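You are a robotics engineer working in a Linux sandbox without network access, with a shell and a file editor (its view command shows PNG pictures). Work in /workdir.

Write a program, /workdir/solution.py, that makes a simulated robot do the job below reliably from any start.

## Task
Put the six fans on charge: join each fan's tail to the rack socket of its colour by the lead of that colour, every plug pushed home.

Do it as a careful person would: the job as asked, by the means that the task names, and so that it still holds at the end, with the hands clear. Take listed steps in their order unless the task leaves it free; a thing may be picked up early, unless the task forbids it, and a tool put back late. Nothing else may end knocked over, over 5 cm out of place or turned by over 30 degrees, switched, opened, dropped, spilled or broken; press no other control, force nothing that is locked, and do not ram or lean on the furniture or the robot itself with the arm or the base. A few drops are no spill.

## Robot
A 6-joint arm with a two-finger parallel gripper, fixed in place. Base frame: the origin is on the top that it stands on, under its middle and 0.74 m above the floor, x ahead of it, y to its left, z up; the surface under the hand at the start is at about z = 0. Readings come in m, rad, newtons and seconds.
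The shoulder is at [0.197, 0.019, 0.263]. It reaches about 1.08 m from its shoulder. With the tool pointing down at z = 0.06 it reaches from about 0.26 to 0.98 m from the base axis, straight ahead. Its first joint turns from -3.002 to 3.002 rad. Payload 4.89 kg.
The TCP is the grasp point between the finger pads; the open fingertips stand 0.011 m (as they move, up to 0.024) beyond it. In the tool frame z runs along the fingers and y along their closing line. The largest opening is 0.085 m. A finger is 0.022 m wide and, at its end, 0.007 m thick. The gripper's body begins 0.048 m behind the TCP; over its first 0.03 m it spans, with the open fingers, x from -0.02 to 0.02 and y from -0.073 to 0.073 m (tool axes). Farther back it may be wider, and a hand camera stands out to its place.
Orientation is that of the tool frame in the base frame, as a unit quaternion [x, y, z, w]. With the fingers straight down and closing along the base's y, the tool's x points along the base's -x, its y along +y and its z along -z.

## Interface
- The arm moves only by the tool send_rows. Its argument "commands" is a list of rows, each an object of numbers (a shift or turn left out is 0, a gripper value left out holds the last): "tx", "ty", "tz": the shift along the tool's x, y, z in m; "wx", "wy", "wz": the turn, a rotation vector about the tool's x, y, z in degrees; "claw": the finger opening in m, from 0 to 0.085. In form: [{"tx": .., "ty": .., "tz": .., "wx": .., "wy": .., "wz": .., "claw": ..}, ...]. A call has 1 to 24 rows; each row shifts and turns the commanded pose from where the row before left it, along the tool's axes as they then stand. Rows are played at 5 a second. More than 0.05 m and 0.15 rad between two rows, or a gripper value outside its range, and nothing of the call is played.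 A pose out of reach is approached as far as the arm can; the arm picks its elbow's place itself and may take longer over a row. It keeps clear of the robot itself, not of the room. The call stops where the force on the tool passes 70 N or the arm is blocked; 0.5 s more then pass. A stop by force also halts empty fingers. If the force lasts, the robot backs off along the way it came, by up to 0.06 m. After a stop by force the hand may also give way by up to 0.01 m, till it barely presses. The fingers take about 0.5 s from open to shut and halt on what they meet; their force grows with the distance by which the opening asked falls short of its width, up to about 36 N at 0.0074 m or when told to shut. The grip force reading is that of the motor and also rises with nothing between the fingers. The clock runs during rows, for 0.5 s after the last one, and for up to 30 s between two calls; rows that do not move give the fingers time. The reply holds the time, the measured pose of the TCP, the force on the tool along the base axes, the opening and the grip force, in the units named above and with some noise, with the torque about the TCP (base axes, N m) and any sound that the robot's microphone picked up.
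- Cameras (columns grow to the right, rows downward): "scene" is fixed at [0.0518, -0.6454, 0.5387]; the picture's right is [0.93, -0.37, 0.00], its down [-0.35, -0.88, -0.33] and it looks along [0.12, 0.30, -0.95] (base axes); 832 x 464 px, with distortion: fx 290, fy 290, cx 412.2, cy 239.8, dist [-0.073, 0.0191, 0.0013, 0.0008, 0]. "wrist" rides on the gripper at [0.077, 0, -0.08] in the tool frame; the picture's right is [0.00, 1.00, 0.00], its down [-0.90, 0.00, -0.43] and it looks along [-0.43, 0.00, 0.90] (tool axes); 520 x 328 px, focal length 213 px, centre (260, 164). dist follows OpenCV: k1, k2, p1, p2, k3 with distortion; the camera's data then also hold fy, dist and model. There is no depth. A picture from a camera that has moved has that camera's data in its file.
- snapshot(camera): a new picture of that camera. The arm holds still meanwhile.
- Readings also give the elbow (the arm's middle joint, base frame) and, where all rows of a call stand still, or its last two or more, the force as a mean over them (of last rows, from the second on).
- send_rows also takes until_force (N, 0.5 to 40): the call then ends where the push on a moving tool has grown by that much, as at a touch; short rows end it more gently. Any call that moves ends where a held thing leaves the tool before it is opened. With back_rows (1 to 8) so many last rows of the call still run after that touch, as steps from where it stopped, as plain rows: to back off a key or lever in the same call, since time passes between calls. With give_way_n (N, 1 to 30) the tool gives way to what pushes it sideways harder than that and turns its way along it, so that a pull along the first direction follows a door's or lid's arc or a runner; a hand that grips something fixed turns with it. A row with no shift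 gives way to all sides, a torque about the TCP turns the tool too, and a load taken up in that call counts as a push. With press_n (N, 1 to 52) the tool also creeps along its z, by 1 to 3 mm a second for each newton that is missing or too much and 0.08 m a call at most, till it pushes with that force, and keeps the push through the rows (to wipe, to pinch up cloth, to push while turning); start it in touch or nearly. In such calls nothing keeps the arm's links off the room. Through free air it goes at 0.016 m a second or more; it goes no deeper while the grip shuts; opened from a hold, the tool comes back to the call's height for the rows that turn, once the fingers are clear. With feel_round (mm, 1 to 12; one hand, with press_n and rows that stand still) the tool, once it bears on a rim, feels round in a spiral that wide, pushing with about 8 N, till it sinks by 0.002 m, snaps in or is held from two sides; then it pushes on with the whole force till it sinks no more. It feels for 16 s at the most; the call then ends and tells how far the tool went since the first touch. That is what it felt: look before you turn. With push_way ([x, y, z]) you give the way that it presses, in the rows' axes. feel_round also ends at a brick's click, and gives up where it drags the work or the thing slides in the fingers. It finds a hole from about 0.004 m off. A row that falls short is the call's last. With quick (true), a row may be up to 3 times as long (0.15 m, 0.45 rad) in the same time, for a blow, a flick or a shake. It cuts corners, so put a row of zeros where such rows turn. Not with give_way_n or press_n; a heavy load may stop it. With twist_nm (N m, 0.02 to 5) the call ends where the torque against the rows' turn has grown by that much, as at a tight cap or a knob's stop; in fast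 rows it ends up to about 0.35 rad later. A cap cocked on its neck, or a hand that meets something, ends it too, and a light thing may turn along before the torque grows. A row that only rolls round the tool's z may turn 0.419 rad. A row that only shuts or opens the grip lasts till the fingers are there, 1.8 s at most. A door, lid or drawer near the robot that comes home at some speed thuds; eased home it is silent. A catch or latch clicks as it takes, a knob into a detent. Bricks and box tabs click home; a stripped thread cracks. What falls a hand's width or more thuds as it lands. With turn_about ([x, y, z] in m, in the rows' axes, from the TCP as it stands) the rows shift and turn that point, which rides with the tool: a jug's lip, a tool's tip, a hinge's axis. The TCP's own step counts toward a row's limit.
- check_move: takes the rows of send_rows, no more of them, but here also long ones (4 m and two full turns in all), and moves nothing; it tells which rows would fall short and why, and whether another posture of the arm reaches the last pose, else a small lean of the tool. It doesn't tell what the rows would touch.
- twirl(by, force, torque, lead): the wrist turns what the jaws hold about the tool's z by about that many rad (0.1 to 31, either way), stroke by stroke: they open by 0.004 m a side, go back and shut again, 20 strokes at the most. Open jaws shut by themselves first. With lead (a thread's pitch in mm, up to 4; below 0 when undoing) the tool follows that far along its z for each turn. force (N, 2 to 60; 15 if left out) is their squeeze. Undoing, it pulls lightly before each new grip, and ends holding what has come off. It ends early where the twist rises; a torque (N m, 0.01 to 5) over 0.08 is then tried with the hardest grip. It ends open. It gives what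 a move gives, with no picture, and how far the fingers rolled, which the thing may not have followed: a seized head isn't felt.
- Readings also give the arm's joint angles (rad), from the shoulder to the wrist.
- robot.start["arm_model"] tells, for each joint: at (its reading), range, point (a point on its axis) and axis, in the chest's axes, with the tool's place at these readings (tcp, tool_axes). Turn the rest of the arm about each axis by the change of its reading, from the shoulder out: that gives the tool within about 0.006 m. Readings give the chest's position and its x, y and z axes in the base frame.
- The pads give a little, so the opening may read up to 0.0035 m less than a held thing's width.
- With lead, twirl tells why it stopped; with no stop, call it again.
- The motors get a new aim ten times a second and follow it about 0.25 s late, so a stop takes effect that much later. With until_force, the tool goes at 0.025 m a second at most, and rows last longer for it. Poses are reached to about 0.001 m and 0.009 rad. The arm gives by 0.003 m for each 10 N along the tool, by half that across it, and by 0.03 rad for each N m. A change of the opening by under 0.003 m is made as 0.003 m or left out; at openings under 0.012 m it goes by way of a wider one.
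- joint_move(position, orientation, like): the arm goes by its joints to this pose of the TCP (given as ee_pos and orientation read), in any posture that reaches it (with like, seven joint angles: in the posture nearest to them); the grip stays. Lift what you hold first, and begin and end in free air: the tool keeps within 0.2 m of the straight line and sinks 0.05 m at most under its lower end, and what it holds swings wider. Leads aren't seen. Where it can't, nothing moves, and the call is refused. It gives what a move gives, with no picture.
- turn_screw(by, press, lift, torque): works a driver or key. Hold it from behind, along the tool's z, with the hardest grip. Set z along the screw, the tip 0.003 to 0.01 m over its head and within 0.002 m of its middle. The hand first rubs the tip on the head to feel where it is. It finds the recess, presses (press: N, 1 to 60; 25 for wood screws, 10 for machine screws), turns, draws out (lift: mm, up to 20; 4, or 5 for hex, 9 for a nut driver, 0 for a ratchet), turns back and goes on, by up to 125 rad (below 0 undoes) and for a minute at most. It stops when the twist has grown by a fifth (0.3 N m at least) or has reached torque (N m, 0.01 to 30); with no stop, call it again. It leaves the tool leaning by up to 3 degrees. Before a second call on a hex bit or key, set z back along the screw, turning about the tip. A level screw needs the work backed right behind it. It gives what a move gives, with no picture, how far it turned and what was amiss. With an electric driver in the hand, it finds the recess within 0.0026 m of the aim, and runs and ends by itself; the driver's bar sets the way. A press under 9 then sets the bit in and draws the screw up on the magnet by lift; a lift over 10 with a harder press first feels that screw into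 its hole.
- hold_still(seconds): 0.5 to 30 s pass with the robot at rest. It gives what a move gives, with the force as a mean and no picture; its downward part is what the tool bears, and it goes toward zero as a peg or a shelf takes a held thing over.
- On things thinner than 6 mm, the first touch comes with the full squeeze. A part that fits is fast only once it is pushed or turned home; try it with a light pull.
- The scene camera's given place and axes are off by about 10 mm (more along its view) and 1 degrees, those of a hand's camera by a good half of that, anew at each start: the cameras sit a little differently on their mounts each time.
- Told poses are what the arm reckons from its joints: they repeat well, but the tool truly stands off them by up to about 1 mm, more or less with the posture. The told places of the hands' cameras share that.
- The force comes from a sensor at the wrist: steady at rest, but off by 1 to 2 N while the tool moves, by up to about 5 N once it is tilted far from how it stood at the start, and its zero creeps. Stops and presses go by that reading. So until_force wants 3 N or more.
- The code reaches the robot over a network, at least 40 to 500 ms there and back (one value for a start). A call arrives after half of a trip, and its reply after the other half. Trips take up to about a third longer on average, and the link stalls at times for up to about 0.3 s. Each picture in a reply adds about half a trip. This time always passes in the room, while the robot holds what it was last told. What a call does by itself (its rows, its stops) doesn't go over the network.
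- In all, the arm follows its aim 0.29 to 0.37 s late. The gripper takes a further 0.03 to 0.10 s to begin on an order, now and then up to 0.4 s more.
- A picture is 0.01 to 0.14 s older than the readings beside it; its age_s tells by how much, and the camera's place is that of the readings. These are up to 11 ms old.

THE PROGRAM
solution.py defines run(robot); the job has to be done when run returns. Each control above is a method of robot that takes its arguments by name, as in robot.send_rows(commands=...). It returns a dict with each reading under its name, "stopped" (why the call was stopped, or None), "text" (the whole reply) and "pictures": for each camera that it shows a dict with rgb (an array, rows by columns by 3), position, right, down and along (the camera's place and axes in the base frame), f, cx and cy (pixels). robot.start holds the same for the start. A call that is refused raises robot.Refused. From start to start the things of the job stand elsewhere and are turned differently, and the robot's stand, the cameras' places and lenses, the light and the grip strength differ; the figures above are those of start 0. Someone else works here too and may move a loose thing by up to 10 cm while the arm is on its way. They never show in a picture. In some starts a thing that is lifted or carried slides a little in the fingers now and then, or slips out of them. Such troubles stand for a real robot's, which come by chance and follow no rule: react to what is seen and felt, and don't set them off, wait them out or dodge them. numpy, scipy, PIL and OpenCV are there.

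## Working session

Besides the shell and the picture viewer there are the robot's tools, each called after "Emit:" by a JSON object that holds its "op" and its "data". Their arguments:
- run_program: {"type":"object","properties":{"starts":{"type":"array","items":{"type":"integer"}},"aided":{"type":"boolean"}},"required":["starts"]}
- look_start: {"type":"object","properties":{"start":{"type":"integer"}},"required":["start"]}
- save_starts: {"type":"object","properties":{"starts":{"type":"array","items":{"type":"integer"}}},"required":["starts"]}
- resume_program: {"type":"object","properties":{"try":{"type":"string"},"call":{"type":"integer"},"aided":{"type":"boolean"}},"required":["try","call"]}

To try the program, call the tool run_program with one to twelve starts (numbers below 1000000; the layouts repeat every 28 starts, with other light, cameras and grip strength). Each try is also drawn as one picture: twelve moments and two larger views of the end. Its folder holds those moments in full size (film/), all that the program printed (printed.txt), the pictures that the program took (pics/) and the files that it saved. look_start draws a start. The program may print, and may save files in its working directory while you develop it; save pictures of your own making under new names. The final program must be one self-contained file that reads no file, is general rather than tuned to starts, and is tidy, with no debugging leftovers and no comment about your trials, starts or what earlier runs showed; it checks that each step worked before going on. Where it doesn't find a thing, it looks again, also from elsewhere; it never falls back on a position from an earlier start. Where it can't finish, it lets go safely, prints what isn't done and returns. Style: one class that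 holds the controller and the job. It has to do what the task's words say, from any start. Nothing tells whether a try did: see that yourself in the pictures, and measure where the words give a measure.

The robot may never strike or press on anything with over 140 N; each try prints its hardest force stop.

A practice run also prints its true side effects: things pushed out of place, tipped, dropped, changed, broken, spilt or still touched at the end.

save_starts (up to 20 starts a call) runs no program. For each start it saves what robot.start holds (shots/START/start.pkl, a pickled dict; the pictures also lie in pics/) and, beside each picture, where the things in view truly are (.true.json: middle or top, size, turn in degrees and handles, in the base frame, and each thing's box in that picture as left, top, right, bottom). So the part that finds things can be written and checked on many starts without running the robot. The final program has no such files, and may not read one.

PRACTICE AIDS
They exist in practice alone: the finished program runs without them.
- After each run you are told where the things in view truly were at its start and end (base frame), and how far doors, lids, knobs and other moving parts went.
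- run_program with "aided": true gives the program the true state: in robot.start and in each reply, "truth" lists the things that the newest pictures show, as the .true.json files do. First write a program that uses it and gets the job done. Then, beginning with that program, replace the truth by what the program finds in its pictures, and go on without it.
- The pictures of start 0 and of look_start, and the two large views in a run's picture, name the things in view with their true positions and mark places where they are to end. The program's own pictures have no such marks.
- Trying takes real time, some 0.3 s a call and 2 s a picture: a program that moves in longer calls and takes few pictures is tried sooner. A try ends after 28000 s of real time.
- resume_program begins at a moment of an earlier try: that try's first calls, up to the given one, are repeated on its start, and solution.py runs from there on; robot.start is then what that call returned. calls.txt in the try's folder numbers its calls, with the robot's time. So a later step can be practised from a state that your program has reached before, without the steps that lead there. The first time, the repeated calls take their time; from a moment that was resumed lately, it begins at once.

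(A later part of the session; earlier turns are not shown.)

```bash
cd /workdir; cat src/f_job.py; cat dev/t_dev.py dev/t_drop.py
```

```text
    # ------------------------------------------------------------------ the job

    def survey(self):
        """Maps the table, finds the loose plugs and tells which leads lie under others."""
        self.fold(False)
        views = []
        back, aside = ((-0.04, 0.19), (-0.10, 0.24), (-0.01, 0.15))[sum(self.setbacks.values()) % 3]
        for y in sorted((-aside, aside), key=lambda y: abs(y - self.to_rack(self.aim)[1])):
            self.travel(self.pose((back, y, 0.26), 0.0, -0.5), claw=0.0, rest=1)
            views.append(self.look())
        middles = [self.hand_at(view)[0][1] for view in views]
        charts = [self.sample(view, self.paint(view).labels, self.to_base(MAP), UNSEEN, cv2.INTER_NEAREST)
                  for view in views]
        nearer = np.abs(MAP[..., 1] - middles[0]) < np.abs(MAP[..., 1] - middles[1])
        self.chart = np.where((charts[1] == UNSEEN) | nearer & (charts[0] != UNSEEN), *charts)
        self.loose, self.covered = {}, set()
        for number, colour in enumerate(COLOURS):
            own = self.chart == number
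            kinds = [kind for kind in BODY if (colour, kind) not in self.home]
            if not kinds or not own.any():
                continue
            middle = np.median(MAP[own][:, 1])
            best, other = (views[i] for i in np.argsort(np.abs(middle - np.array(middles))))
            plugs = self.find_plugs(best, colour, kinds)
            if len(plugs) < len(kinds):
                plugs = {**self.find_plugs(other, colour, kinds), **plugs}
            self.loose.update({(colour, kind): plug for kind, plug in plugs.items()})
            if self.lies_under(best, colour):
                self.covered.add(colour)

    def lies_under(self, view, colour):
        """Whether another lead cuts this one's picture in pieces."""
        labels = self.paint(view).labels

        def pieces(number, least):
            mask = cv2.morphologyEx((labels == number).astype(np.uint8), cv2.MORPH_CLOSE, np.ones((2, 2)))
            count, parts, stats, _ = cv2.connectedComponentsWithStats(mask)
            return [parts == part for part in range(1, count) if stats[part, cv2.CC_STAT_AREA] >= least]

        own = COLOURS.index(colour)
        cuts = sum(cv2.dilate(piece.astype(np.uint8), np.ones((9, 9))) for piece in pieces(own, 25)) >= 2
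        return any(np.any(cuts & piece) for other in range(TABLE) if other != own for piece in pieces(other, 90))

    def zone(self, place, yaw, along, across):
        """The chart's labels in a rectangle, given by its limits from a place and heading."""
        grid = np.stack(np.meshgrid(np.arange(*along, 0.002), np.arange(*across, 0.002)), -1)
        spots = place[:2] + grid @ turn(UP * yaw)[:2, :2].T
        rows, columns = np.moveaxis(np.round((spots - MAP[0, 0, :2]) / CELL).astype(int), -1, 0)
        inside = (rows >= 0) & (rows < MAP.shape[0]) & (columns >= 0) & (columns < MAP.shape[1])
        return np.where(inside, self.chart[rows * inside, columns * inside], UNSEEN)

    def plugged(self, colour):
        """The kinds of this lead's plugs that are home."""
        return [kind for kind in BODY if (colour, kind) in self.home]

    def in_lane(self, colour):
        """The other unplugged leads that lie where this one will come down."""
        labels = self.zone(self.holes[colour, "large"], 0.0, (-0.19 - self.ways[colour].back, -0.005),
                           (-0.018, 0.082))
        return {other for number, other in enumerate(COLOURS)
                if other != colour and not self.plugged(other) and (labels == number).sum() > 12}

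    def beside(self, plug, near, far):
        """The chart's labels where the fingers come down, between these distances from a plug's axis."""
        return np.hstack([self.zone(plug.place, plug.yaw, (-0.017, 0.007), across)
                          for across in ((near, far), (-far, -near))])

    def takeable(self, plug):
        return not self.hemmed_in(plug) and self.posture_for(self.grasp_pose(plug)) is not None

    def awkwardness(self, plug):
        """About 0 for a plug that is easy to take, and 1 or more for a hard one."""
        width = BODY[plug.kind][1]
        crowding = np.mean(self.beside(plug, width + 0.005, width + 0.015) < TABLE)
        return (min(1.0, 8 * crowding) + 1.2 * (plug.colour in self.covered) + 1.0 * (plug.cost > GOOD_FIT)
                + 0.7 * self.setbacks[plug.colour, plug.kind] + 10.0 * (not self.takeable(plug)))

    def free_place(self, plug):
        """The roomiest place and heading at which to lay a lead aside."""
        taken = (self.chart != TABLE) & (self.chart != COLOURS.index(plug.colour))
        taken = cv2.morphologyEx(taken.astype(np.uint8), cv2.MORPH_OPEN, np.ones((2, 2))) > 0
        for colour in COLOURS:
            if colour != plug.colour and (colour, "small") not in self.home:
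                aside = MAP[..., 1] - self.holes[colour, "large"][1]
                taken |= (MAP[..., 0] > -0.19 - self.ways[colour].back) & (aside > -0.018) & (aside < 0.082)
        taken[[0, -1]] = taken[:, [0, -1]] = True
        room = cv2.distanceTransform((~taken).astype(np.uint8), cv2.DIST_L2, 3) * CELL
        room -= cv2.distanceTransform(taken.astype(np.uint8), cv2.DIST_L2, 3) * CELL
        side = 1 if plug.kind == "large" else -1
        lead = np.array([(0.02, 0), (-0.03, 0), (-0.08, 0), (-0.115, 0.025), (-0.08, 0.055),
                         (-0.03, 0.055), (0.01, 0.055), (-0.04, 0.025)]) * (1, side)
        choices = []
        for yaw in np.radians((0, 45, -45, 90, -90)):
            spots = MAP[150:400:10, 100:-100:10].reshape(-1, 3)
            cells = np.round((spots[:, None, :2] + lead @ turn(UP * yaw)[:2, :2].T - MAP[0, 0, :2]) / CELL)
            cells = np.clip(cells.astype(int), 0, np.array(room.shape) - 1)
            clear = np.minimum(room[cells[..., 0], cells[..., 1]], 0.025)
            worth = (clear.mean(1) + clear.min(1) - 0.003 * abs(yaw)
                     - 0.01 * np.linalg.norm(spots - plug.place, axis=1))
            choices += [(value, spot, yaw) for value, spot in zip(worth, spots)]
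        barred = []
        for _, spot, yaw in sorted(choices, key=lambda choice: -choice[0]):
            low = self.pose(np.r_[spot[:2], FINGERTIP], yaw)
            if (any(np.linalg.norm(spot - other) < 0.025 for other in barred)
                    or not self.can_take(low, self.ways[plug.colour].folded, 0.4)):
                continue
            if self.can_land(plug.kind, np.r_[spot[:2], FINGERTIP], yaw, self.folded):
                return spot, yaw
            barred.append(spot)
        raise Trouble("there is no room to lay a lead aside")

    def posture_for(self, *poses):
        """False or True: the wrist out or folded, whichever takes all the poses; or None."""
        return next((folded for folded in (self.folded, not self.folded)
                     if all(self.can_take(pose, folded) for pose in poses)), None)

    def approach(self, colour, kind):
        """The tool's poses with a plug in front of its hole, and with the plug home."""
        seat = self.seat(colour, kind)
        return [self.carrying(kind, seat - (back, 0, 0)) for back in (0.045 if kind == "large" else 0.06, 0.0)]

    def way_in(self, colour):
        """Whether the wrist must be folded for a lead, and how far short of its socket it must land."""
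        ahead, home = self.approach(colour, "large")
        for back in (0.0, 0.04, 0.08, 0.12):
            for folded in (False, True):
                if (self.can_take(ahead, folded) and self.can_take(home, folded)
                        and self.can_land("large", self.to_rack(ahead[0]) - (back, 0, 0), 0.0, folded)):
                    return SimpleNamespace(folded=folded, back=back)
        return SimpleNamespace(folded=bool(self.posture_for(ahead, home)), back=0.0)

    def lay_aside(self, plug, by_cord=False):
        """Moves a whole lead to a free part of the table."""
        self.fold(not self.can_take(self.grasp_pose(plug), False))
        if not by_cord:
            plug = self.look_closely(plug)
        place, yaw = self.free_place(plug)
        self.pick(plug, anyhow=by_cord or self.setbacks[plug.colour, plug.kind] > 0)
        self.shifts[plug.colour] += not by_cord
        self.land_lead(np.r_[place[:2], 0.045], yaw)
        self.set_down()

    def untangle(self, plug):
        """Lays a lead aside by a free stretch of its cord, for when its plugs cannot be taken."""
        colour = plug.colour
        self.shifts[colour] += 1
        spots, stretches = MAP[self.chart == COLOURS.index(colour)], []
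        for spot in spots[::15]:
            near = spots[np.linalg.norm(spots - spot, axis=1) < 0.012]
            x, y, _ = np.linalg.svd(near - near.mean(0), full_matrices=False)[2][0]
            cord = self.expected(colour, "small", near.mean(0), wrap(2 * np.arctan2(y, x)) / 2)
            if len(near) > 40 and self.takeable(cord):
                crowding = np.mean(self.beside(cord, 0.005, 0.022) != TABLE)
                stretches.append((crowding + 0.01 * np.cos(100 * spot[:2].sum() + 2 * self.shifts[colour]), cord))
        if not stretches:
            raise Trouble(f"the {colour} lead is out of reach")
        self.lay_aside(min(stretches, key=lambda stretch: stretch[0])[1], by_cord=True)
        for kind in BODY:
            self.setbacks[colour, kind] = 0

    def connect(self, plug):
        """Takes a plug from the table and pushes it home."""
        poses = [self.grasp_pose(plug), *self.approach(plug.colour, plug.kind)]
        if self.plugged(plug.colour):
            self.fold(bool(self.posture_for(*poses)))
            plug = self.look_closely(plug)
            folded = self.posture_for(self.grasp_pose(plug), *poses[1:])
            self.fold(self.folded if folded is None else folded)
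        else:
            way = self.ways[plug.colour]
            if not self.can_take(poses[0], way.folded):
                return self.lay_aside(plug)
            self.fold(way.folded)
            plug = self.look_closely(plug)
        self.pick(plug, anyhow=self.setbacks[plug.colour, plug.kind] > 1)
        self.bring_home()

    def redo(self, plug):
        """Pulls a plug out and plugs it in anew; a lead's only plugged end is thus laid afresh."""
        key = plug.colour, plug.kind
        self.fold(self.ways[plug.colour].folded or not self.can_take(self.approach(*key)[0], False))
        self.pull_out(key)
        self.setbacks[key] += 1
        self.setbacks[plug.colour, OTHER_END[plug.kind]] = 0
        self.bring_home(wider=0.03 * (self.setbacks[key] % 2))

    def bring_home(self, wider=0.0):
        """Plugs the held plug in, and takes it afresh if it has slid or meets the rim."""
        colour, kind = self.held.colour, self.held.kind
        if not self.plugged(colour):
            place = self.to_rack(self.approach(colour, kind)[0][0])
            self.land_lead(place - (self.ways[colour].back, 0, 0), 0.0, wider)
        for offsets in (OFFSETS[:1], OFFSETS[:3], OFFSETS):
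            position, axes = self.approach(colour, kind)[0]
            self.carry((np.r_[self.aim[:2], position[2]], self.aim_axes), (position, axes), step=0.02, rest=1)
            view, last = self.look(), len(offsets) == len(OFFSETS)
            self.sight_hole(view, (colour, kind))
            if self.held.square and (last or not self.has_slid(view)) and self.plug_in(offsets):
                return
            if last:
                raise Trouble(f"the {kind} {colour} plug did not go home")
            self.set_down()
            self.pick(self.look_closely(self.expected(colour, kind, self.to_rack(self.aim))))

    @staticmethod
    def expected(colour, kind, place, yaw=0.0):
        """A plug that is not seen yet, but should lie near this place."""
        return SimpleNamespace(colour=colour, kind=kind, place=np.r_[place[:2], BODY[kind][2]], yaw=yaw, cost=0.0)

    def loose_end(self, colour):
        """Where the other plug of a lead that has one end home should lie."""
        kind = OTHER_END[self.plugged(colour)[0]]
        return self.expected(colour, kind, self.holes[colour, kind] - (0.075 + self.ways[colour].back, 0, 0))

    def next_step(self):
        """The best thing to do next: (method, plug)."""
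        half_done = [colour for colour in COLOURS if len(self.plugged(colour)) == 1]
        for plug in map(self.loose_end, half_done):
            if not self.setbacks[plug.colour, plug.kind]:
                return self.connect, plug
        self.survey()
        steps = []
        for colour in half_done:
            guess, kind = self.loose_end(colour), self.plugged(colour)[0]
            steps.append((self.awkwardness(self.loose.get((colour, guess.kind), guess)) - 1.0,
                          self.connect, self.loose.get((colour, guess.kind), guess)))
            steps.append((0.9 + 0.7 * self.setbacks[colour, kind], self.redo,
                          self.expected(colour, kind, self.seat(colour, kind))))
        for (colour, kind), plug in self.loose.items():
            if self.plugged(colour):
                continue
            effort = self.awkwardness(plug)
            if kind == "large":
                steps.append((effort + 3.0 * bool(self.in_lane(colour)), self.connect, plug))
            waiting = [len(self.in_lane(other)) for other in COLOURS
                       if not self.plugged(other) and colour in self.in_lane(other)]
            steps.append((effort + 0.6 + 0.3 * min(waiting, default=8) + 0.2 * (kind == "small")
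                          + 0.7 * self.shifts[colour], self.lay_aside, plug))
        for number, colour in enumerate(COLOURS):
            if not self.plugged(colour) and (self.chart == number).sum() > 300:
                steps.append((3.2 + 1.2 * (colour in self.covered) + 0.7 * self.shifts[colour], self.untangle,
                              self.expected(colour, "small", MAP[self.chart == number].mean(0))))
        if not steps:
            raise Trouble("no loose plug is in sight")
        return min(steps, key=lambda step: step[0])[1:]

    def inspect(self):
        """Looks at the plugs that went home from above; tells which are gone or stand out of the row."""
        self.fold(False)
        fronts, doubtful = {}, []
        eye = turn(-UP * self.yaw) @ tool_axes(self.yaw) @ (CAMERA + CAMERA_AXES @ self.mount[:3])
        for pair in (COLOURS[:2], COLOURS[2:4], COLOURS[4:]):
            keys = [(colour, kind) for colour in pair for kind in self.plugged(colour)]
            if not keys:
                continue
            x, y, _ = np.mean([self.holes[key] for key in keys], axis=0)
            self.travel(self.pose((x - 0.009, y, 0.21) - eye), claw=0.085, rest=1)
            view = self.look()
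            for key in keys:
                plug = self.fit_plug(view, *key, self.seat(*key), np.eye(3), (0.004, 0.001, 0.0005, 0.01, 0.01, 0.01))
                if plug is None or plug.shown < 0.4:
                    doubtful.append(key)
                else:
                    fronts[key] = plug.place[:2] + (BODY[plug.kind][0], 0.0)
        if fronts:
            x, y = np.array(list(fronts.values())).T
            gaps = least_squares(lambda row: row[0] + row[1] * y - x, (0.0, 0.0), loss="soft_l1", f_scale=0.0002).fun
            doubtful += [key for key, gap in zip(fronts, gaps) if gap > 0.0017]
        return [key for key in doubtful if self.doubts[key] < 2]

    def recover(self):
        """Puts down whatever is held and gets the hand clear."""
        if self.held is not None and self.reading["finger_gap"] > LEAST_GAP:
            self.set_down()
        else:
            self.let_go()

    def work(self):
        """Does the whole job; tells whether it got as far as the last look at all the plugs."""
        self.find_rack()
        self.measure_rack()
        self.ways = {colour: self.way_in(colour) for colour in COLOURS}
        for _ in range(60):
            plug = None
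            try:
                doubtful = self.inspect() if self.shaken or len(self.home) == len(HOLES) else []
                self.shaken = len(doubtful) > 1
                if doubtful:
                    self.doubts[doubtful[0]] += 1
                    step, plug = self.redo, self.expected(*doubtful[0], self.seat(*doubtful[0]))
                elif len(self.home) < len(HOLES):
                    step, plug = self.next_step()
                else:
                    return True
                step(plug)
            except Trouble as trouble:
                print(f"Setback: {trouble}.")
                self.setbacks[(plug.colour, plug.kind) if plug else None] += 1
                self.shaken |= plug is not None and self.setbacks[plug.colour, plug.kind] == 2
                self.recover()
        return False

    def run(self):
        try:
            checked = self.work()
            self.travel(self.pose((-0.10, 0.0, 0.22)))
        except (Trouble, self.robot.Refused) as trouble:
            print(f"Stopped: {trouble}.")
            checked = False
            self.recover()
        missing = [f"{kind} {colour}" for colour, kind in HOLES if (colour, kind) not in self.home]
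        if missing:
            print("Not done. These plugs are not home:", ", ".join(missing))
        else:
            print("All six fans are on charge." if checked else "All plugs went home; the last check is not done.")


import pickle,time,traceback,sys
def mm(v): return np.round(np.array(v)*1e3,1).tolist()
class Dev(FanCharger):
    def say(self,*a):
        open('dev.txt','a').write(' '.join(['%4.0f'%self.reading['time_s'],*map(str,a)])+'\n')
    def look(self,camera='wrist'):
        r=self.robot.snapshot(camera=camera)
        v=self.as_view(r['pictures'][camera],camera=='wrist'); v.truth=r.get('truth'); v.n=len(self.log); v.time=self.reading['time_s']
        self.log.append(SimpleNamespace(**{**vars(v),'held':self.held and SimpleNamespace(**vars(self.held)),'home':set(self.home)})); self.last=v; return v
    def true(self,c,k):
        for x in self.last.truth or []:
            if x['name']==f'{k} {c} plug': return 'TRUE',mm(self.to_rack(x['centre'])),round(np.degrees(wrap(np.radians(x['yaw']+90)-self.yaw))),x['tilt']
        return ()
    def passable(self,poses):
        ok=super().passable(poses)
        if not ok: self.say('  impassable to',mm(self.to_rack(poses[-1][0])))
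        return ok
    def follow(self,poses):
        r=self.reading; p=self.measured()[0]
        ok=super().follow(poses)
        if (not ok and 'changed by as much' not in str(r['stopped'])) or self.reading is not r:
            self.say('  LAG' if ok else '  SHORT',mm(self.to_rack(poses[-1][0])),mm(self.to_rack(p)),mm(self.to_rack(self.aim)),str(r['stopped'])[:90],r['joint angles'] if not ok else '')
        F=np.round(np.array(r['contact_force'])@turn(UP*self.yaw),1).tolist()
        if self.trace and (r['stopped'] or np.linalg.norm(F)>3): self.say('   push',mm(self.to_rack(p)),'F',F,'gap',r['finger_gap'],str(r['stopped'])[:17],r.get('heard') or '')
        elif r.get('heard') or np.linalg.norm(F)>6: self.say('  heard',r.get('heard'),F,mm(self.to_rack(p)))
        return ok
    def measure_rack(self):
        super().measure_rack(); self.say('rack',self.origin.round(4),np.degrees(self.yaw).round(2),'mount',mm(self.mount[:3]),np.degrees(self.mount[3:]).round(2))
    def way_in(self,c):
        w=super().way_in(c)
        if w.folded or w.back: self.say('WAY',c,w)
        return w
    def fold(self,f):
        if f!=self.folded: self.say('fold',f)
        super().fold(f)
    def next_step(self):
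        if sum(self.setbacks.values())>24: raise KeyError('too many setbacks')
        s,p=super().next_step(); self.say('STEP v%d'%self.last.n,s.__name__,p.kind,p.colour,'awk %.2f'%self.awkwardness(p),'covered',self.covered or '','loose',len(self.loose),'home',len(self.home)); return s,p
    def look_closely(self,plug):
        p=super().look_closely(plug); self.say(' seen v%d'%self.last.n,mm(p.place),round(np.degrees(p.yaw)),'edge' if abs(p.axes[2,1])>0.7 else 'flat','roll %d'%np.degrees(np.arcsin(p.axes[2,1])),'cost %.2f'%p.cost,*self.true(p.colour,p.kind)); return p
    def grip(self,o):
        z=self.to_rack(self.measured()[0])[2]; g=super().grip(o)
        if o==0: self.say(' grip z',mm(z),'gap',g,self.reading['grasp_force'])
        return g
    def body_ends(self,v,p):
        e=super().body_ends(v,p)
        if p.ends is not None or e is None: self.say(' ends v%d'%v.n,None if e is None else (e-p.ends).round(1),*self.true(p.colour,p.kind))
        return e
    def free_place(self,plug):
        p,y=super().free_place(plug); self.say(' aside to',mm(p),round(np.degrees(y))); return p,y
    def plug_in(self,o):
        self.trace=True
        try:
            ok=super().plug_in(o)
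            if not ok: self.say(' BLOCKED')
            return ok
        finally: self.trace=False
    def press_home(self,key):
        self.say(' PRESS',*key); super().press_home(key); self.say(' pressed',self.snapped)
    def jiggle(self,key,*a):
        self.say(' JIGGLE',*key,mm(self.depth(key))); super().jiggle(key,*a); self.say(' jiggled',self.snapped,mm(self.depth(key)))
    def pull_out(self,key):
        self.say(' PULL',*key); t=self.trace; self.trace=True
        try: super().pull_out(key)
        finally: self.trace=t
    def sight_hole(self,v,key):
        h=self.holes[key]; super().sight_hole(v,key); e=self.holes[key]-h
        if np.abs(e).max()>0.0012 or not e.any(): self.say(' HOLE',*key,mm(e))
    def inspect(self):
        self.insp=True
        try:
            r=super().inspect()
            if r: self.say('DOUBT',r)
            return r
        finally: self.insp=False
    def fit_plug(self,v,c,k,*a):
        p=super().fit_plug(v,c,k,*a)
        if self.insp: self.say(' insp v%d'%v.n,c,k,p and (mm(p.place-self.seat(c,k)),round(float(p.shown),2),round(float(p.misfit),2)),*self.true(c,k))
        return p
    def recover(self):
        self.say('SETBACK',sys.exc_info()[1]); super().recover()
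def finish(d,t):
    print('home',len(d.home),'pictures',len(d.log),'sim %.0f real %.0f'%(d.reading['time_s'],time.time()-t),'cpu %.0f'%time.process_time())
    for v in d.log: v.rgb=cv2.imencode('.png',v.rgb)[1]
    pickle.dump(dict(views=d.log,mount=d.mount,origin=d.origin,yaw=d.yaw,holes=d.holes),open('log.pkl','wb'))
_print=print
def print(*a):
    if not str(a[0]).startswith('Setback'): _print(*a)
def make(robot,cls=None):
    d=(cls or Dev)(robot); d.log=[]; d.trace=d.insp=False; return d
def run(robot):
    d=make(robot); t=time.time()
    try: d.run()
    except Exception: d.say(traceback.format_exc()); print(traceback.format_exc()[-600:])
    finish(d,t)
class Drop(Dev):
    drops=0
    def carry(self,*goals,**o):
        if self.drops<4 and not self.trace and self.rng.random()<0.09:
            self.drops+=1
            poses=self.path(goals,o.get('step',0.04),o.get('exact',False))
            self.move(*poses[:max(1,int(len(poses)*self.rng.random()))],exact=True,step=0.05)
            self.say('DROP',self.held.kind,self.held.colour,mm(self.to_rack(self.aim)))
            self.move(claw=self.held.gap+0.012,rest=2); self.move(claw=0.0,rest=3)
            goals=()
        super().carry(*goals,**o)
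def run(robot):
    d=make(robot,Drop); t=time.time(); d.rng=np.random.default_rng(int(robot.start['pictures']['wrist']['rgb'].sum()))
    try: d.run()
    except Exception: d.say(traceback.format_exc()); print(traceback.format_exc()[-600:])
    finish(d,t)
```

```bash
cd /workdir; cat src/d_sight.py
```

```text
    # ----------------------------------------------------- seeing leads and plugs

    def hand_at(self, view):
        """The tool's place and axes in the rack frame when a hand camera view was taken."""
        axes = view.axes @ CAMERA_AXES.T
        return self.to_rack(view.position - axes @ CAMERA), turn(-UP * self.yaw) @ axes

    def hand_mask(self, view):
        """The pixels that the fingers and their links cover."""
        position, axes = self.hand_at(view)
        inner = view.gap / 2
        finger = [(0.0115, inner, 0.0240), (0.0115, inner + 0.009, 0.0240),
                  (0.0115, inner + 0.018, 0.013), (0.0115, inner + 0.019, -0.018), (0.0115, inner, -0.018)]
        links = [(0.015, inner, -0.008), (0.015, inner + 0.039, -0.012),
                 (0.022, inner, -0.055), (0.022, 0.085, -0.055)]
        mask = np.zeros(view.rgb.shape[:2], np.uint8)
        for outline in (finger, links):
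            for side in (-1, 1):
                points = np.vstack([np.array(outline) * (face, side, 1) for face in (-1, 1)])
                pixels = self.project(view, self.to_base(position + points @ axes.T))
                cv2.fillConvexPoly(mask, cv2.convexHull(np.round(pixels).astype(np.int32)), 1)
        return mask > 0

    @staticmethod
    def nearest_colours(tint, lift):
        """For each pixel, the number of the colour that the brightest pixels round it are most like."""
        purity = np.exp(6 * np.clip(lift, 0, 1.2) + 3 * np.minimum(np.abs(tint), 0.5))
        sums = cv2.GaussianBlur(np.dstack([tint.real * purity, tint.imag * purity, purity]), (0, 0), 0.9)
        pure = (sums[..., 0] + 1j * sums[..., 1]) / sums[..., 2]
        return np.argmin([np.abs(pure - own * np.clip((pure / own).real, *DEPTHS.get(colour, (0.7, 1.5))))
                          for colour, own in TINTS.items()], axis=0)

    @staticmethod
    def mend_glare(labels, burnt):
        """Overexposed pink looks white: gives such patches back to the pink that borders them."""
        white, pink = COLOURS.index("white"), COLOURS.index("pink")
        parts = cv2.connectedComponents(((labels == white) & grown(burnt, 2)).astype(np.uint8))[1]
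        for part in np.setdiff1d(parts[grown(labels == pink, 1)], 0):
            patch = parts == part
            border = labels[grown(patch, 2) & ~patch]
            if (border == pink).sum() > max(0.2 * len(border), 2 * (border == white).sum()):
                labels[patch] = pink

    def paint(self, view):
        """Labels a hand camera view's pixels, and rates how much each looks like its lead."""
        if view.seen is not None:
            return view.seen
        logs = np.log(cv2.GaussianBlur(view.rgb.astype(np.float32), (0, 0), 0.6) + 6)
        level = logs.max(2)
        burnt = level > BURNT
        # An overexposed red or blue is truly higher, the more so the lower the green is.
        logs += (logs > BURNT) * np.clip(BURNT - 0.02 - logs[..., 1:2], 0.0, 0.15)
        tint = logs[..., 0] - logs[..., 1] + 1j * (logs[..., 2] - logs[..., 1])
        hand = self.hand_mask(view)
        pixels = np.dstack(np.indices(level.shape)[::-1])
        ground = self.cast(view, pixels, 0.0)
        rack = np.maximum(ground[..., 0], self.cast(view, pixels, FAN_TOP)[..., 0]) > -0.002
        foot = np.linalg.norm(ground[..., :2] - self.to_rack(FIRST_JOINT)[:2], axis=2) < 0.16
        table = (np.abs(tint - self.table_tint) < 0.11) & ~hand & ~rack
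        if table.sum() > 20000:
            self.table_tint = np.median(tint[table].real) + 1j * np.median(tint[table].imag)
        tint = tint - self.table_tint
        # lift and ridge: how much brighter a pixel is than the table round it, and on its lit side.
        lift = level - np.median(level[table] if table.any() else level)
        for spread, limit in ((25, 0.45), (7, 0.2)):
            weight = (table & (lift < limit)).astype(np.float32)
            lift = lift - (cv2.GaussianBlur(lift * weight, (0, 0), spread)
                           / (cv2.GaussianBlur(weight, (0, 0), spread) + 0.01))
        ridge = level - cv2.morphologyEx(cv2.GaussianBlur(level, (0, 0), 2.0), cv2.MORPH_OPEN, np.ones((41, 41)))
        likeness = {colour: (tint / own).real - np.maximum(np.abs((tint / own).imag) - 0.3, 0)
                    for colour, own in TINTS.items()}
        likeness["white"] = np.minimum(lift / 0.65, likeness["white"] * 1.4)
        likeness["blue"] = np.minimum(np.minimum(lift, ridge) / 0.55 + likeness["blue"] * 0.36,
                                      likeness["blue"] * 2.5 + 1.5)
        likeness["pink"][burnt] = np.maximum(likeness["pink"][burnt], 0.7)
        nearest = self.nearest_colours(tint, lift)
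        strength = np.choose(nearest, list(likeness.values()))
        labels = np.where(strength > 0.45, nearest, np.where(np.abs(tint) < 0.14, TABLE, OTHER)).astype(np.uint8)
        labels[hand | rack | foot] = UNSEEN
        self.mend_glare(labels, burnt)
        view.seen = SimpleNamespace(labels=labels, likeness=likeness, ground=ground,
                                    tint=tint, level=level, lift=lift)
        return view.seen

    def outline(self, view, kind, place, axes, pixels):
        """How many pixels outside the outline of a plug's body each of these pixels lies."""
        corners = self.project(view, self.to_base(place + (CORNERS * (BODY[kind] - ROUNDING)) @ axes.T))
        edges = corners[[4, 2, 1, 7, 7, 7]] - corners[[0, 0, 0, 3, 5, 6]]
        angles = np.r_[np.arctan2(edges[:, 0], -edges[:, 1]), np.arange(6) * np.pi / 6]
        normals = np.array([np.cos(angles), np.sin(angles)])
        normals = np.hstack([normals, -normals])
        return ((pixels @ normals - (corners @ normals).max(0)).max(1)
                - ROUNDING * self.scale(view, place))

    def scale(self, view, place):
        """Pixels to the metre at a place of the rack frame."""
        position, axes = self.eye(view)
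        return view.focal[0] / ((self.to_base(place) - position) @ axes[:, 2])

    def fit_plug(self, view, colour, kind, place, axes, doubt):
        """Fits a plug's body to a view. doubt: of the first guess, along and about its axes."""
        seen, half, doubt = self.paint(view), BODY[kind], np.r_[doubt, 0.3]
        own = COLOURS.index(colour)
        usable = np.isin(seen.labels, (own, TABLE, OTHER))
        scale = self.scale(view, place)
        middle = self.project(view, self.to_base(place))
        rows, columns = np.nonzero(usable)
        window = np.hypot(columns - middle[0], rows - middle[1]) < 0.03 * scale
        rows, columns = rows[window], columns[window]
        pixels, likeness = np.column_stack([columns, rows]).astype(float), seen.likeness[colour][rows, columns]

        def moved(values):
            return place + axes @ (values * doubt)[:3], axes @ turn((values * doubt)[3:6])

        def misfit(values, band, filled):
            outside = self.outline(view, kind, *moved(values), pixels[band]) - 0.2 - values[6] * doubt[6]
            errors = 0.5 - 0.5 * np.tanh(outside / 1.1) - filled
            return np.r_[errors / np.sqrt(0.06 + 0.12 * np.abs(errors)), values]

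        values, result = np.zeros(7), None
        for margin in (0.005, 0.003):
            now, now_axes = moved(values)
            outside = self.outline(view, kind, now, now_axes, pixels) / scale
            core = (outside < 0) & (seen.labels[rows, columns] == own)
            if core.sum() < 8:
                return None
            band = outside < margin
            # The cord, and a white plug's shiny tip, are no part of the outline.
            for end, width in ((-1, 0.004), (1, 0.7 * half[1] * (colour == "white"))):
                for length in np.arange(0.002, 0.012, 0.002):
                    spot = self.project(view, self.to_base(now + now_axes[:, 0] * end * (half[0] + length)))
                    band &= (np.linalg.norm(pixels - spot, axis=1) >= width * scale) | (outside < -0.002)
            filled = np.clip(likeness[band] / np.median(likeness[core]) * 1.7 - 0.3, 0, 1)
            result = least_squares(misfit, values, args=(band, filled), diff_step=None, max_nfev=12)
            values = result.x
        now, now_axes = moved(values)
        area = 4 * half[0] * half[1] * scale ** 2
        return SimpleNamespace(colour=colour, kind=kind, place=now, axes=now_axes,
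                               yaw=np.arctan2(now_axes[1, 0], now_axes[0, 0]),
                               misfit=2 * result.cost / band.sum(), shown=core.sum() / area,
                               off_table=np.mean(seen.labels[rows, columns] == OTHER))

    def likely_plugs(self, view, colour):
        """Places and headings where a thick end of this colour's lead lies on the table."""
        seen, own = self.paint(view), COLOURS.index(colour)
        spots = seen.ground[seen.labels == own][:, :2]
        spots = spots[np.all((spots > MAP[0, 0, :2]) & (spots < MAP[-1, -1, :2]), axis=1)]
        if len(spots) < 15:
            return []
        low, high = (np.maximum((edge - MAP[0, 0, :2]) / CELL, 0).astype(int)
                     for edge in (spots.min(0) - 0.02, spots.max(0) + 0.02))
        grid = MAP[low[0]:high[0], low[1]:high[1]]
        lit = np.clip(2.0 * seen.lift / max(np.percentile(seen.lift[seen.labels == own], 80), 0.1) - 0.4, 0.0, 1.0)
        worth = np.select([seen.labels == own, np.isin(seen.labels, (TABLE, OTHER))], [lit, 0.0], 0.4)
        flat = self.sample(view, worth.astype(np.float32), self.to_base(grid), outside=0.4)
        offsets = (np.stack(np.indices((65, 65)), -1) - 32) * CELL
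        yaws, scores = np.radians(np.arange(0, 360, 10)), []
        for yaw in yaws:
            along, across = offsets @ heading(yaw)[:2], np.abs(offsets @ heading(yaw + np.pi / 2)[:2])
            pattern = 0.0
            for back, front, inner, outer, weight in PLUG_PATTERN:
                zone = (along > back) & (along < front) & (across >= inner) & (across < outer)
                pattern = pattern + weight * zone / zone.sum()
            scores.append(cv2.filter2D(flat, -1, pattern, borderType=cv2.BORDER_REPLICATE))
        best, score, found = np.argmax(scores, axis=0), np.max(scores, axis=0), []
        while len(found) < 5 and score.max() > 0.7:
            cell = np.unravel_index(score.argmax(), score.shape)
            found.append((grid[cell], yaws[best[cell]], score[cell]))
            score[np.linalg.norm(grid - grid[cell], axis=2) < 0.013] = 0
        return found

    def find_plugs(self, view, colour, kinds):
        """The best match of each kind among this colour's plugs that lie on the table."""
        matches = {kind: [None] for kind in kinds}
        seated = [self.project(view, self.to_base(self.seat(colour, kind))) for kind in self.plugged(colour)]
        for place, yaw, score in self.likely_plugs(view, colour):
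            pixel = self.project(view, self.to_base(place))
            if any(np.linalg.norm(pixel - other) < 0.016 * self.scale(view, place) for other in seated):
                continue
            for kind in kinds:
                for roll in (0.0, np.pi / 2):
                    height = BODY[kind][1 if roll else 2]
                    plug = self.fit_plug(view, colour, kind, np.r_[place[:2], height],
                                         turn(UP * yaw) @ turn((roll, 0, 0)),
                                         (0.005, 0.005, 0.001, 0.2, 0.05, 0.3) if not roll else
                                         (0.005, 0.001, 0.005, 0.3, 0.3, 0.05))
                    if plug and plug.shown > 0.35:
                        plug.cost = plug.misfit + 0.25 * (1.3 - score) + 0.04 * roll + 0.5 * plug.off_table
                        matches[kind].append(plug)
        choices = [[plug for plug in plugs if plug] for plugs in product(*matches.values())]
        best = min((plugs for plugs in choices
                    if len(plugs) < 2 or np.linalg.norm(plugs[0].place - plugs[1].place) > 0.012),
                   key=lambda plugs: sum(min(plug.cost, GOOD_FIT) + 0.2 * plug.cost - GOOD_FIT - 0.2 * WORST_FIT
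                                         for plug in plugs))
        return {plug.kind: plug for plug in best}

    def body_ends(self, view, plug):
        """The picture's rows at which a held plug's body ends, at its back and front; or None."""
        seen, half = self.paint(view), BODY[plug.kind]
        position, axes = self.hand_at(view)
        own = TINTS[plug.colour]
        image = np.clip((seen.tint / own).real * abs(own) / 0.25, -0.3, 1.6) + 0.8 * seen.level
        along = np.arange(-0.034, 0.034, 0.0002)
        across = np.outer((-1, 1), np.linspace(half[1] - 0.0022, half[1] - 0.0010, 3)).ravel()
        grid = np.stack([*np.meshgrid(along, across), np.zeros((len(across), len(along)))], -1)
        points = self.to_base(position + (plug.place + grid @ LEVEL_GRIP.T) @ axes.T)
        rise = gaussian_filter1d(self.sample(view, image.astype(np.float32), points).mean(0), 2.5, order=1) * 8
        back, front = np.meshgrid(along, along, indexing="ij")
        length = 2 * half[0] + 1.2 * half[2]
        score = (np.sqrt(np.outer(np.maximum(rise, 0), np.maximum(-rise, 0)))
                 - 0.1 * ((front - back - length) / 0.005) ** 2 - 0.1 * ((front + back) / 0.02) ** 2)
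        if score.max() < 0.15:
            return None
        return self.project(view, points[0, list(np.unravel_index(score.argmax(), score.shape))])[:, 1]
```

```bash
cd /workdir; cat src/e_hands.py; cat src/c_rack.py
```

```text
    # ---------------------------------------------------------- handling a plug

    def grasp_pose(self, plug):
        """The pose with the fingertips on the table on both sides of a lying plug."""
        position, axes = self.pose(np.r_[plug.place[:2], FINGERTIP] - GRIP_BACK * heading(plug.yaw), plug.yaw)
        return self.stretched((position, self.within_roll(position, axes)), UP * FINGERTIP)

    def carrying(self, kind, place, yaw=0.0):
        """The tool's pose that brings the middle of a plug in the fingers, level, to a place."""
        held = self.held.place if self.held else np.array([-GRIP_BACK, 0.0, FINGERTIP - BODY[kind][2]])
        axes = tool_axes(self.yaw + yaw)
        return self.stretched((self.to_base(place) - axes @ held, axes), held)

    def seat(self, colour, kind):
        """Where the middle of a plug's body is when the plug is home."""
        return self.holes[colour, kind] - (BODY[kind][0], 0, 0)

    def look_closely(self, plug):
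        """Finds a lying plug again from straight above."""
        for _ in range(3):
            above = self.pose(np.r_[plug.place[:2], CLEAR] + 0.06 * heading(plug.yaw), plug.yaw)
            if abs(self.roll_joint(*above)) > ROLL_RANGE - 0.1:
                above = self.pose(np.r_[plug.place[:2], CLEAR] + (0.06, 0, 0))
            self.travel(above, claw=OPENING[plug.kind], rest=1)
            kinds = [kind for kind in BODY if (plug.colour, kind) not in self.home]
            found = self.find_plugs(self.look(), plug.colour, kinds).get(plug.kind)
            if found is None or found.cost > GOOD_FIT + 0.2 * self.setbacks[plug.colour, plug.kind]:
                break
            if np.linalg.norm(found.place - plug.place) < 0.025:
                return found
            plug = found
        raise Trouble(f"the {plug.kind} {plug.colour} plug is not where it was expected")

    def hemmed_in(self, plug):
        """Whether a lying plug is too near the rack, or a plug in it, to be taken."""
        (x, y), (cosine, sine) = plug.place[:2], heading(plug.yaw)[:2]
        hand = max(0.045 * abs(sine) + 0.012 * abs(cosine), -0.095 * cosine)
        return x + hand > 0 or any(np.hypot(max(-0.04 - x, 0), y - self.holes[key][1]) < 0.03 for key in self.home)

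    def take_hold(self, colour, kind, place, anyhow=False):
        """Shuts the fingers on the plug whose middle is at this place, and checks the grip."""
        gap = self.grip(0.0)
        square, on_edge = abs(gap - 2 * BODY[kind][1]) < 0.0016, abs(gap - 2 * BODY[kind][2]) < 0.002
        if not (square or on_edge or anyhow and gap > LEAST_GAP):
            raise Trouble(f"the fingers did not shut on the {kind} {colour} plug")
        position, axes = self.measured()
        self.held = SimpleNamespace(colour=colour, kind=kind, gap=gap, square=square, on_edge=on_edge, ends=None,
                                    place=(self.to_base(place) - position) @ axes * (1, 0, 1))
        if square:
            self.held.ends = self.body_ends(self.look(), self.held)

    def holding(self):
        """Whether what was taken is still in the fingers."""
        return self.held is not None and self.reading["finger_gap"] > max(self.held.gap - 0.003, LEAST_GAP)

    def pick(self, plug, anyhow=False):
        """Takes a lying plug by the sides of its body; anyhow: any hold on its lead will do."""
        position, axes = self.grasp_pose(plug)
        if self.hemmed_in(plug) or not self.can_take((position, axes), self.folded):
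            raise Trouble(f"the {plug.kind} {plug.colour} plug is out of reach")
        if not self.travel((position + 0.016 * UP, axes), claw=OPENING[plug.kind]):
            raise Trouble("the hand did not get to the plug")
        self.move((position - 0.002 * UP, axes), step=0.003, until_force=5, exact=True)
        touch = self.measured()[0]
        if touch[2] > position[2] + 0.0055:
            raise Trouble("a finger came down on something")
        self.move((np.r_[position[:2], touch[2] + 0.0011], axes), exact=True)
        self.take_hold(plug.colour, plug.kind, np.r_[plug.place[:2], BODY[plug.kind][2]], anyhow)

    def pull_out(self, key):
        """Takes a plug out of its hole again."""
        (colour, kind), seat, shaken = key, self.seat(*key), self.shaken
        if not self.travel(self.carrying(kind, seat), claw=OPENING[kind], rest=1):
            raise Trouble("the hand did not get to the plug")
        self.home.discard(key)
        self.take_hold(colour, kind, seat)
        pulled = self.move(self.pushing(key, -0.014), step=0.002, until_force=38, exact=True)
        if not (pulled and self.holding()):
            self.home.add(key)
            self.shaken = True
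            self.let_go()
            raise Trouble(f"the {kind} {colour} plug would not come out")
        self.shaken = shaken
        self.carry(self.pushing(key, -0.035), step=0.01, exact=True)

    def carry(self, *goals, **options):
        """Moves the held plug, and checks that it is still there."""
        done = self.move(*goals, **options)
        if not self.holding():
            raise Trouble(f"the {self.held.kind} {self.held.colour} plug slipped out of the fingers")
        if not done:
            raise Trouble("the hand was held up on its way")

    def landing(self, kind, place, yaw, folded, wider=0.0):
        """The tool's way down to a place on which a hanging lead comes to lie as an open U."""
        aside = (1 if kind == "large" else -1) * (0.045 + wider) * heading(yaw + np.pi / 2)
        over = place[:2] + (0.055 * heading(yaw) + aside)[:2]
        return [self.pose(point, yaw) for point in (np.r_[over, 0.255 if folded else 0.30], np.r_[over, 0.24],
                                                    np.r_[place[:2], 0.16] + 0.005 * heading(yaw), place)]

    def can_land(self, kind, place, yaw, folded):
        """Whether the arm can follow that way; only near enough where that opens the U more."""
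        poses = self.landing(kind, place, yaw, folded)
        opening = poses[0][0] - poses[2][0]
        for position, axes in poses:
            short = self.within_reach(position, axes, folded) - position
            if (np.linalg.norm(short) > (0.05 if short @ opening > -0.0006 else 0.01)
                    or abs(self.roll_joint(position, axes, folded)) > ROLL_RANGE - 0.3):
                return False
        level = [(np.r_[position[:2], CLEAR], axes) for position, axes in ((self.aim, self.aim_axes), poses[-1])]
        return folded != self.folded or self.passable(self.path(level + poses[::-1]))

    def land_lead(self, place, yaw, wider=0.0):
        """Lifts the held lead clear, and lowers it with the tool at this place."""
        hang, *down = self.landing(self.held.kind, place, yaw, self.folded, wider)
        start, start_yaw = self.to_rack(self.aim), yaw_of(self.aim_axes) - self.yaw
        end = self.to_rack(hang[0])
        self.carry(self.pose(np.r_[start[:2], max(start[2], 0.08)], start_yaw), step=0.02)
        self.carry(self.pose((min(start[0], -0.09), start[1], end[2]), start_yaw),
                   self.pose((min(-0.09, (start[0] + end[0]) / 2), (start[1] + end[1]) / 2, end[2]), start_yaw),
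                   step=0.03)
        self.carry(hang, step=0.03, rest=5)
        self.carry(*down, step=0.02)

    def set_down(self):
        """Lowers the held plug on to the table, so that it lies flat, lets go and rises."""
        place, axes = self.to_rack(self.aim), self.aim_axes
        place[0] = min(place[0], -0.06)
        tilted, height = axes, 0.0
        if self.held.on_edge:
            side = 1 if self.setbacks[self.held.colour, self.held.kind] % 2 else -1
            tilted, height = axes @ turn((0.7 * side, 0, 0)), 0.006
        for _ in range(5):
            low = self.to_base(np.r_[place[:2], height]) - FINGERTIP * tilted[:, 2]
            goals = [(self.to_base(place), axes), (low + 0.02 * UP, tilted), (low - 0.001 * UP, tilted)]
            if self.passable(self.path(goals, exact=True)):
                break
            place[1] -= np.copysign(0.015, place[1])
        self.move(*goals[:2], step=0.02)
        self.move(goals[2], step=0.003, until_force=4, exact=True)
        self.let_go()

    def let_go(self):
        self.grip(min(0.085, self.reading["finger_gap"] + 0.011))
        self.held = None
        self.move((np.r_[self.aim[:2], max(self.aim[2], CLEAR)], self.aim_axes), step=0.025)

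    def has_slid(self, view):
        """Whether the plug sits otherwise in the fingers than when it was taken."""
        ends = self.body_ends(view, self.held)
        if ends is None or self.held.ends is None:
            return True
        back, front = ends - self.held.ends
        return abs(back + front) > 2.4 or abs(back - front) > 3.2

    def pushing(self, key, depth, offset=(0.0, 0.0)):
        """The tool's pose with a plug's tip this deep in its hole; empty fingers are at its shoulders."""
        kind = key[1]
        place = self.seat(*key) + (depth - TIP[kind], *offset)
        if self.held is None:
            place += (GRIP_BACK - BODY[kind][0] - FINGER_WIDTH / 2, 0.0, -0.001)
        return self.carrying(kind, place)

    def depth(self, key):
        """How deep the tip of the plug that is being pushed is in its hole."""
        return (self.measured()[0] - self.pushing(key, 0.0)[0]) @ heading(self.yaw)

    def push(self, key, offset, force):
        """Pushes a plug in with this force, and eases off."""
        self.move(self.pushing(key, TIP[key[1]] + 0.022, offset), step=0.0016, until_force=force, exact=True)
        if not self.reading["stopped"]:
            self.move(self.pushing(key, self.depth(key), offset), step=0.004, exact=True)

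    def jiggle(self, key, offset, strains):
        """Works a plug in that sticks; the strains are how far the yielding arm aims beyond it."""
        depth = self.depth(key)
        for strain, shift in product(strains, JIGGLE):
            if not self.move(self.pushing(key, depth + strain, offset + shift), step=0.0016, exact=True):
                break
            if self.snapped:
                break
        self.move(self.pushing(key, self.depth(key), offset), step=0.004, exact=True)

    def plug_in(self, offsets):
        """Pushes the held plug in, trying these (left, up) offsets; if it does not snap, backs it out."""
        key, self.snapped = (self.held.colour, self.held.kind), False
        for offset in offsets:
            self.carry(self.pushing(key, -0.005, offset), step=0.015, rest=1, exact=True)
            self.push(key, offset, 22)
            if not self.snapped and self.depth(key) > 0.0016:
                self.jiggle(key, offset, (0.010, 0.014))
            if self.snapped:
                self.push(key, offset, 20)
            if self.snapped or self.depth(key) > 0.0035:
                self.let_go()
                if not self.snapped:
                    self.press_home(key)
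                if self.snapped:
                    self.home.add(key)
                else:
                    self.pull_out(key)
                return key in self.home
            self.carry(self.pushing(key, -0.005, offset), step=0.005, exact=True)
        self.carry(self.pushing(key, -0.04), step=0.015, exact=True)
        return False

    def press_home(self, key):
        """Pushes a plug that is part way in by its shoulders, which leaves it free to line up."""
        if not self.travel(self.pushing(key, -0.002), claw=0.028):
            raise Trouble("the hand did not get behind the plug")
        self.grip(0.008)
        self.push(key, OFFSETS[0], 22)
        if not self.snapped and self.depth(key) < TIP[key[1]] + 0.004:
            self.jiggle(key, OFFSETS[0], (0.010, 0.015, 0.020))
        self.move(self.pushing(key, self.depth(key) - 0.003), step=0.004, exact=True)
        self.grip(0.017)
        self.let_go()
    # ---------------------------------------------------------------- the rack

    @staticmethod
    def hue_masks(rgb):
        """Rough masks of the five bright colours, for a first search in the whole room."""
        hue, strength, value = cv2.split(cv2.cvtColor(rgb.astype(np.float32) / 255, cv2.COLOR_RGB2HSV))
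        bright = value > 0.42
        return {"pink": bright & ((hue > 315) | (hue < 2)) & (strength > 0.14) & (strength < 0.6),
                "green": bright & (hue > 115) & (hue < 165) & (strength > 0.2),
                "blue": (value > 0.6) & (hue > 200) & (hue < 225) & (strength > 0.42),
                "yellow": bright & (hue > 40) & (hue < 68) & (strength > 0.3),
                "purple": bright & (hue > 250) & (hue < 300) & (strength > 0.2)}

    def match_fans(self, views):
        """Lays the row of fans over the views: (about how many match, origin, yaw)."""
        cell, count = 0.008, 300
        ticks = (np.arange(count) - count / 2) * cell
        grid = np.stack([*np.meshgrid(ticks, ticks, indexing="ij"), np.full((count, count), FAN_TOP)], -1)
        maps = {}
        for view in views:
            for colour, mask in self.hue_masks(view.rgb).items():
                flat = self.sample(view, cv2.GaussianBlur(mask.astype(np.float32), (0, 0), 1.0), grid)
                maps[colour] = np.maximum(maps.get(colour, 0), cv2.GaussianBlur(flat, (0, 0), 0.7))
        maps = {colour: np.pad(flat, 60) for colour, flat in maps.items()}
        marks = [(depth, 0.0, 0.2) for depth in (0.01, 0.035, 0.075, 0.125, 0.15)]
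        marks += [(-0.035, 0.0, -0.15), (0.04, 0.055, -0.3), (0.04, -0.055, -0.3)]
        best = (0.0, None, None)
        for yaw in np.radians(np.arange(0, 360, 2.0)):
            score = np.zeros((count, count), np.float32)
            for colour, flat in maps.items():
                fan = 0.0
                for depth, aside, weight in marks:
                    spot = depth * heading(yaw) + (HOLES[colour, "small"][1] + aside) * heading(yaw + np.pi / 2)
                    i, j = np.round(spot[:2] / cell).astype(int) + 60
                    fan = fan + weight * flat[i:i + count, j:j + count]
                score += np.minimum(fan / 0.6, 1.0) * 0.8 + fan * 0.2
            i, j = np.unravel_index(score.argmax(), score.shape)
            if score[i, j] > best[0]:
                best = (float(score[i, j]), np.array([ticks[i], ticks[j], 0.0]), yaw)
        return best

    def swing_to(self, position, axes):
        """Goes to a far pose high up, in an arc round the arm's foot."""
        height = max(self.aim[2], position[2])
        start, end = (complex(*(place - FIRST_JOINT)[:2]) for place in (self.aim, position))
        rolls = self.roll_joint(self.aim, self.aim_axes), self.roll_joint(position, axes)
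        goals = [(np.r_[self.aim[:2], height], self.aim_axes)]
        for part in np.linspace(0, 1, 7)[1:]:
            spot = np.exp((1 - part) * np.log(start) + part * np.log(end))
            place = np.array([spot.real + FIRST_JOINT[0], spot.imag + FIRST_JOINT[1], height])
            roll = (1 - part) * rolls[0] + part * rolls[1]
            goals.append((place, tool_axes(self.roll_joint(place, tool_axes(0.0)) - roll)))
        return self.move(*goals, (position, axes))

    def find_rack(self):
        """Finds the rack roughly, and ends looking down on it."""
        views = [self.as_view(picture, name == "wrist")
                 for name, picture in self.robot.start["pictures"].items()]
        rolls = [-2.4, -1.2, 0.0, 1.2, 2.4]
        for _ in range(9):
            score, origin, yaw = self.match_fans(views)
            if score >= 2.0:
                self.origin, self.yaw = origin, yaw
                self.swing_to(*self.pose((-0.09, 0.0, 0.32)))
                views = [self.look(), self.look("scene")]
                score, origin, yaw = self.match_fans(views[:1])
                if score >= 3.0:
                    self.origin, self.yaw = origin, yaw
                    return
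                if self.match_fans(views)[0] >= 2.0:
                    continue
            if not rolls:
                break
            place = np.r_[self.aim[:2], 0.42]
            yaw = self.roll_joint(place, tool_axes(0.0)) - rolls.pop()
            self.move((place, self.aim_axes), (place, tool_axes(yaw, 0.3)))
            views += [self.look(), self.look("scene")]
        raise Trouble("the rack was not found")

    @staticmethod
    def dark_holes(rgb):
        """The middles of small black patches that have a bright surround."""
        value = rgb.max(2).astype(np.float32)
        around = cv2.morphologyEx(value, cv2.MORPH_CLOSE, np.ones((15, 15), np.uint8))
        count, labels, stats, _ = cv2.connectedComponentsWithStats(
            ((value < 0.5 * around) & (around > 70)).astype(np.uint8))
        found = []
        for index in range(1, count):
            left, top, width, height, area = stats[index]
            if (not 12 < area < 500 or min(left, top) < 5
                    or left + width > value.shape[1] - 5 or top + height > value.shape[0] - 5):
                continue
            window = np.s_[top - 4:top + height + 4, left - 4:left + width + 4]
            patch, own = value[window], (labels[window] == index).astype(np.uint8)
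            near, inner, outer = (cv2.dilate(own, np.ones((size, size), np.uint8)) > 0 for size in (3, 5, 7))
            surround = patch[outer & ~inner]
            light, dark = np.median(surround), np.percentile(patch[own > 0], 30)
            if np.percentile(surround, 5) < 0.55 * light or dark > 0.36 * light:
                continue
            weight = np.clip((0.75 * light - patch) / (0.75 * light - dark), 0, 1) * near
            rows, columns = np.indices(patch.shape)
            found.append(np.array([(weight * columns).sum(), (weight * rows).sum()]) / weight.sum()
                         + (left - 4, top - 4))
        return np.array(found).reshape(-1, 2)

    def adjust_rack(self, views, spots):
        """Fits the rack's pose, its holes and the camera's mount to the holes seen."""
        keys = list(HOLES)
        nominal = np.array([HOLES[key] for key in keys])
        start = np.r_[self.origin, self.yaw]

        def apply(values):
            self.mount = values[:6]
            self.origin, self.yaw = start[:3] + values[6:9], start[3] + values[9]
            places = nominal + (values[10:].reshape(-1, 3) if len(values) > 10 else 0.0)
            self.holes = dict(zip(keys, places))
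            return [self.project(view, self.to_base(places)) for view in views]

        def misfit(values, pairs, slack):
            pixels = apply(values)
            errors = np.array([pixels[i][hole] - spot for i, hole, spot in pairs]).ravel()
            errors = errors / np.sqrt(1 + np.abs(errors) / slack)
            doubt = np.r_[[0.006] * 3, [0.012] * 3, 0.1, 0.1, 0.003, 0.3, [0.0004] * (len(values) - 10)]
            return np.r_[errors / 0.3, values / doubt]

        values = np.r_[self.mount, np.zeros(4)]
        for gate, slack in ((35, 3.0), (14, 1.0), (5, 0.5), (2.5, 0.5)):
            pairs = []
            for i, pixels in enumerate(apply(values)):
                for hole, pixel in enumerate(pixels):
                    apart = np.linalg.norm(spots[i] - pixel, axis=1)
                    if len(apart) and apart.min() < gate:
                        pairs.append((i, hole, spots[i][apart.argmin()]))
            if len(pairs) < 20:
                apply(np.zeros(10))
                return False
            if gate < 3:
                values = np.r_[values, np.zeros(nominal.size)]
            values = least_squares(misfit, values, args=(pairs, slack), x_scale=0.001, max_nfev=25).x
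        apply(values)
        return len({hole for _, hole, _ in pairs}) >= 9

    def measure_rack(self):
        """Looks at the holes from many sides, which also calibrates the hand camera."""
        stations = [(-0.05, 0.24, 0.12, 0.0, 0.0), (-0.03, 0.17, 0.12, 0.0, 0.6),
                    (-0.03, 0.08, 0.13, -0.6, 0.3), (-0.05, 0.02, 0.12, 0.0, 0.0),
                    (-0.03, -0.03, 0.13, 0.6, 0.3), (-0.03, -0.15, 0.12, 0.0, 0.6),
                    (-0.05, -0.20, 0.12, 0.0, 0.0), (-0.04, -0.14, 0.13, -0.5, 0.0)]
        views, spots = [], []
        for shift in (0.0, 0.04):
            for x, y, z, yaw, lean in stations:
                goal = self.pose((x - shift / 2, y - shift, z), yaw, lean)
                if abs(self.roll_joint(*goal)) < ROLL_RANGE:
                    self.travel(goal, claw=0.085, rest=1)
                    views.append(self.look())
                    spots.append(self.dark_holes(views[-1].rgb))
            if self.adjust_rack(views, spots):
                return
        raise Trouble("the rack's sockets were not found")

    def sight_hole(self, view, key):
        """Corrects a hole's place from a near view, since a firm push can shift the rack a little."""
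        hole = self.holes[key]
        for seen in self.cast(view, self.dark_holes(view.rgb), hole[2]):
            if np.all(np.abs(seen - hole)[:2] < (0.012, 0.004)):
                self.holes[key] = seen
```

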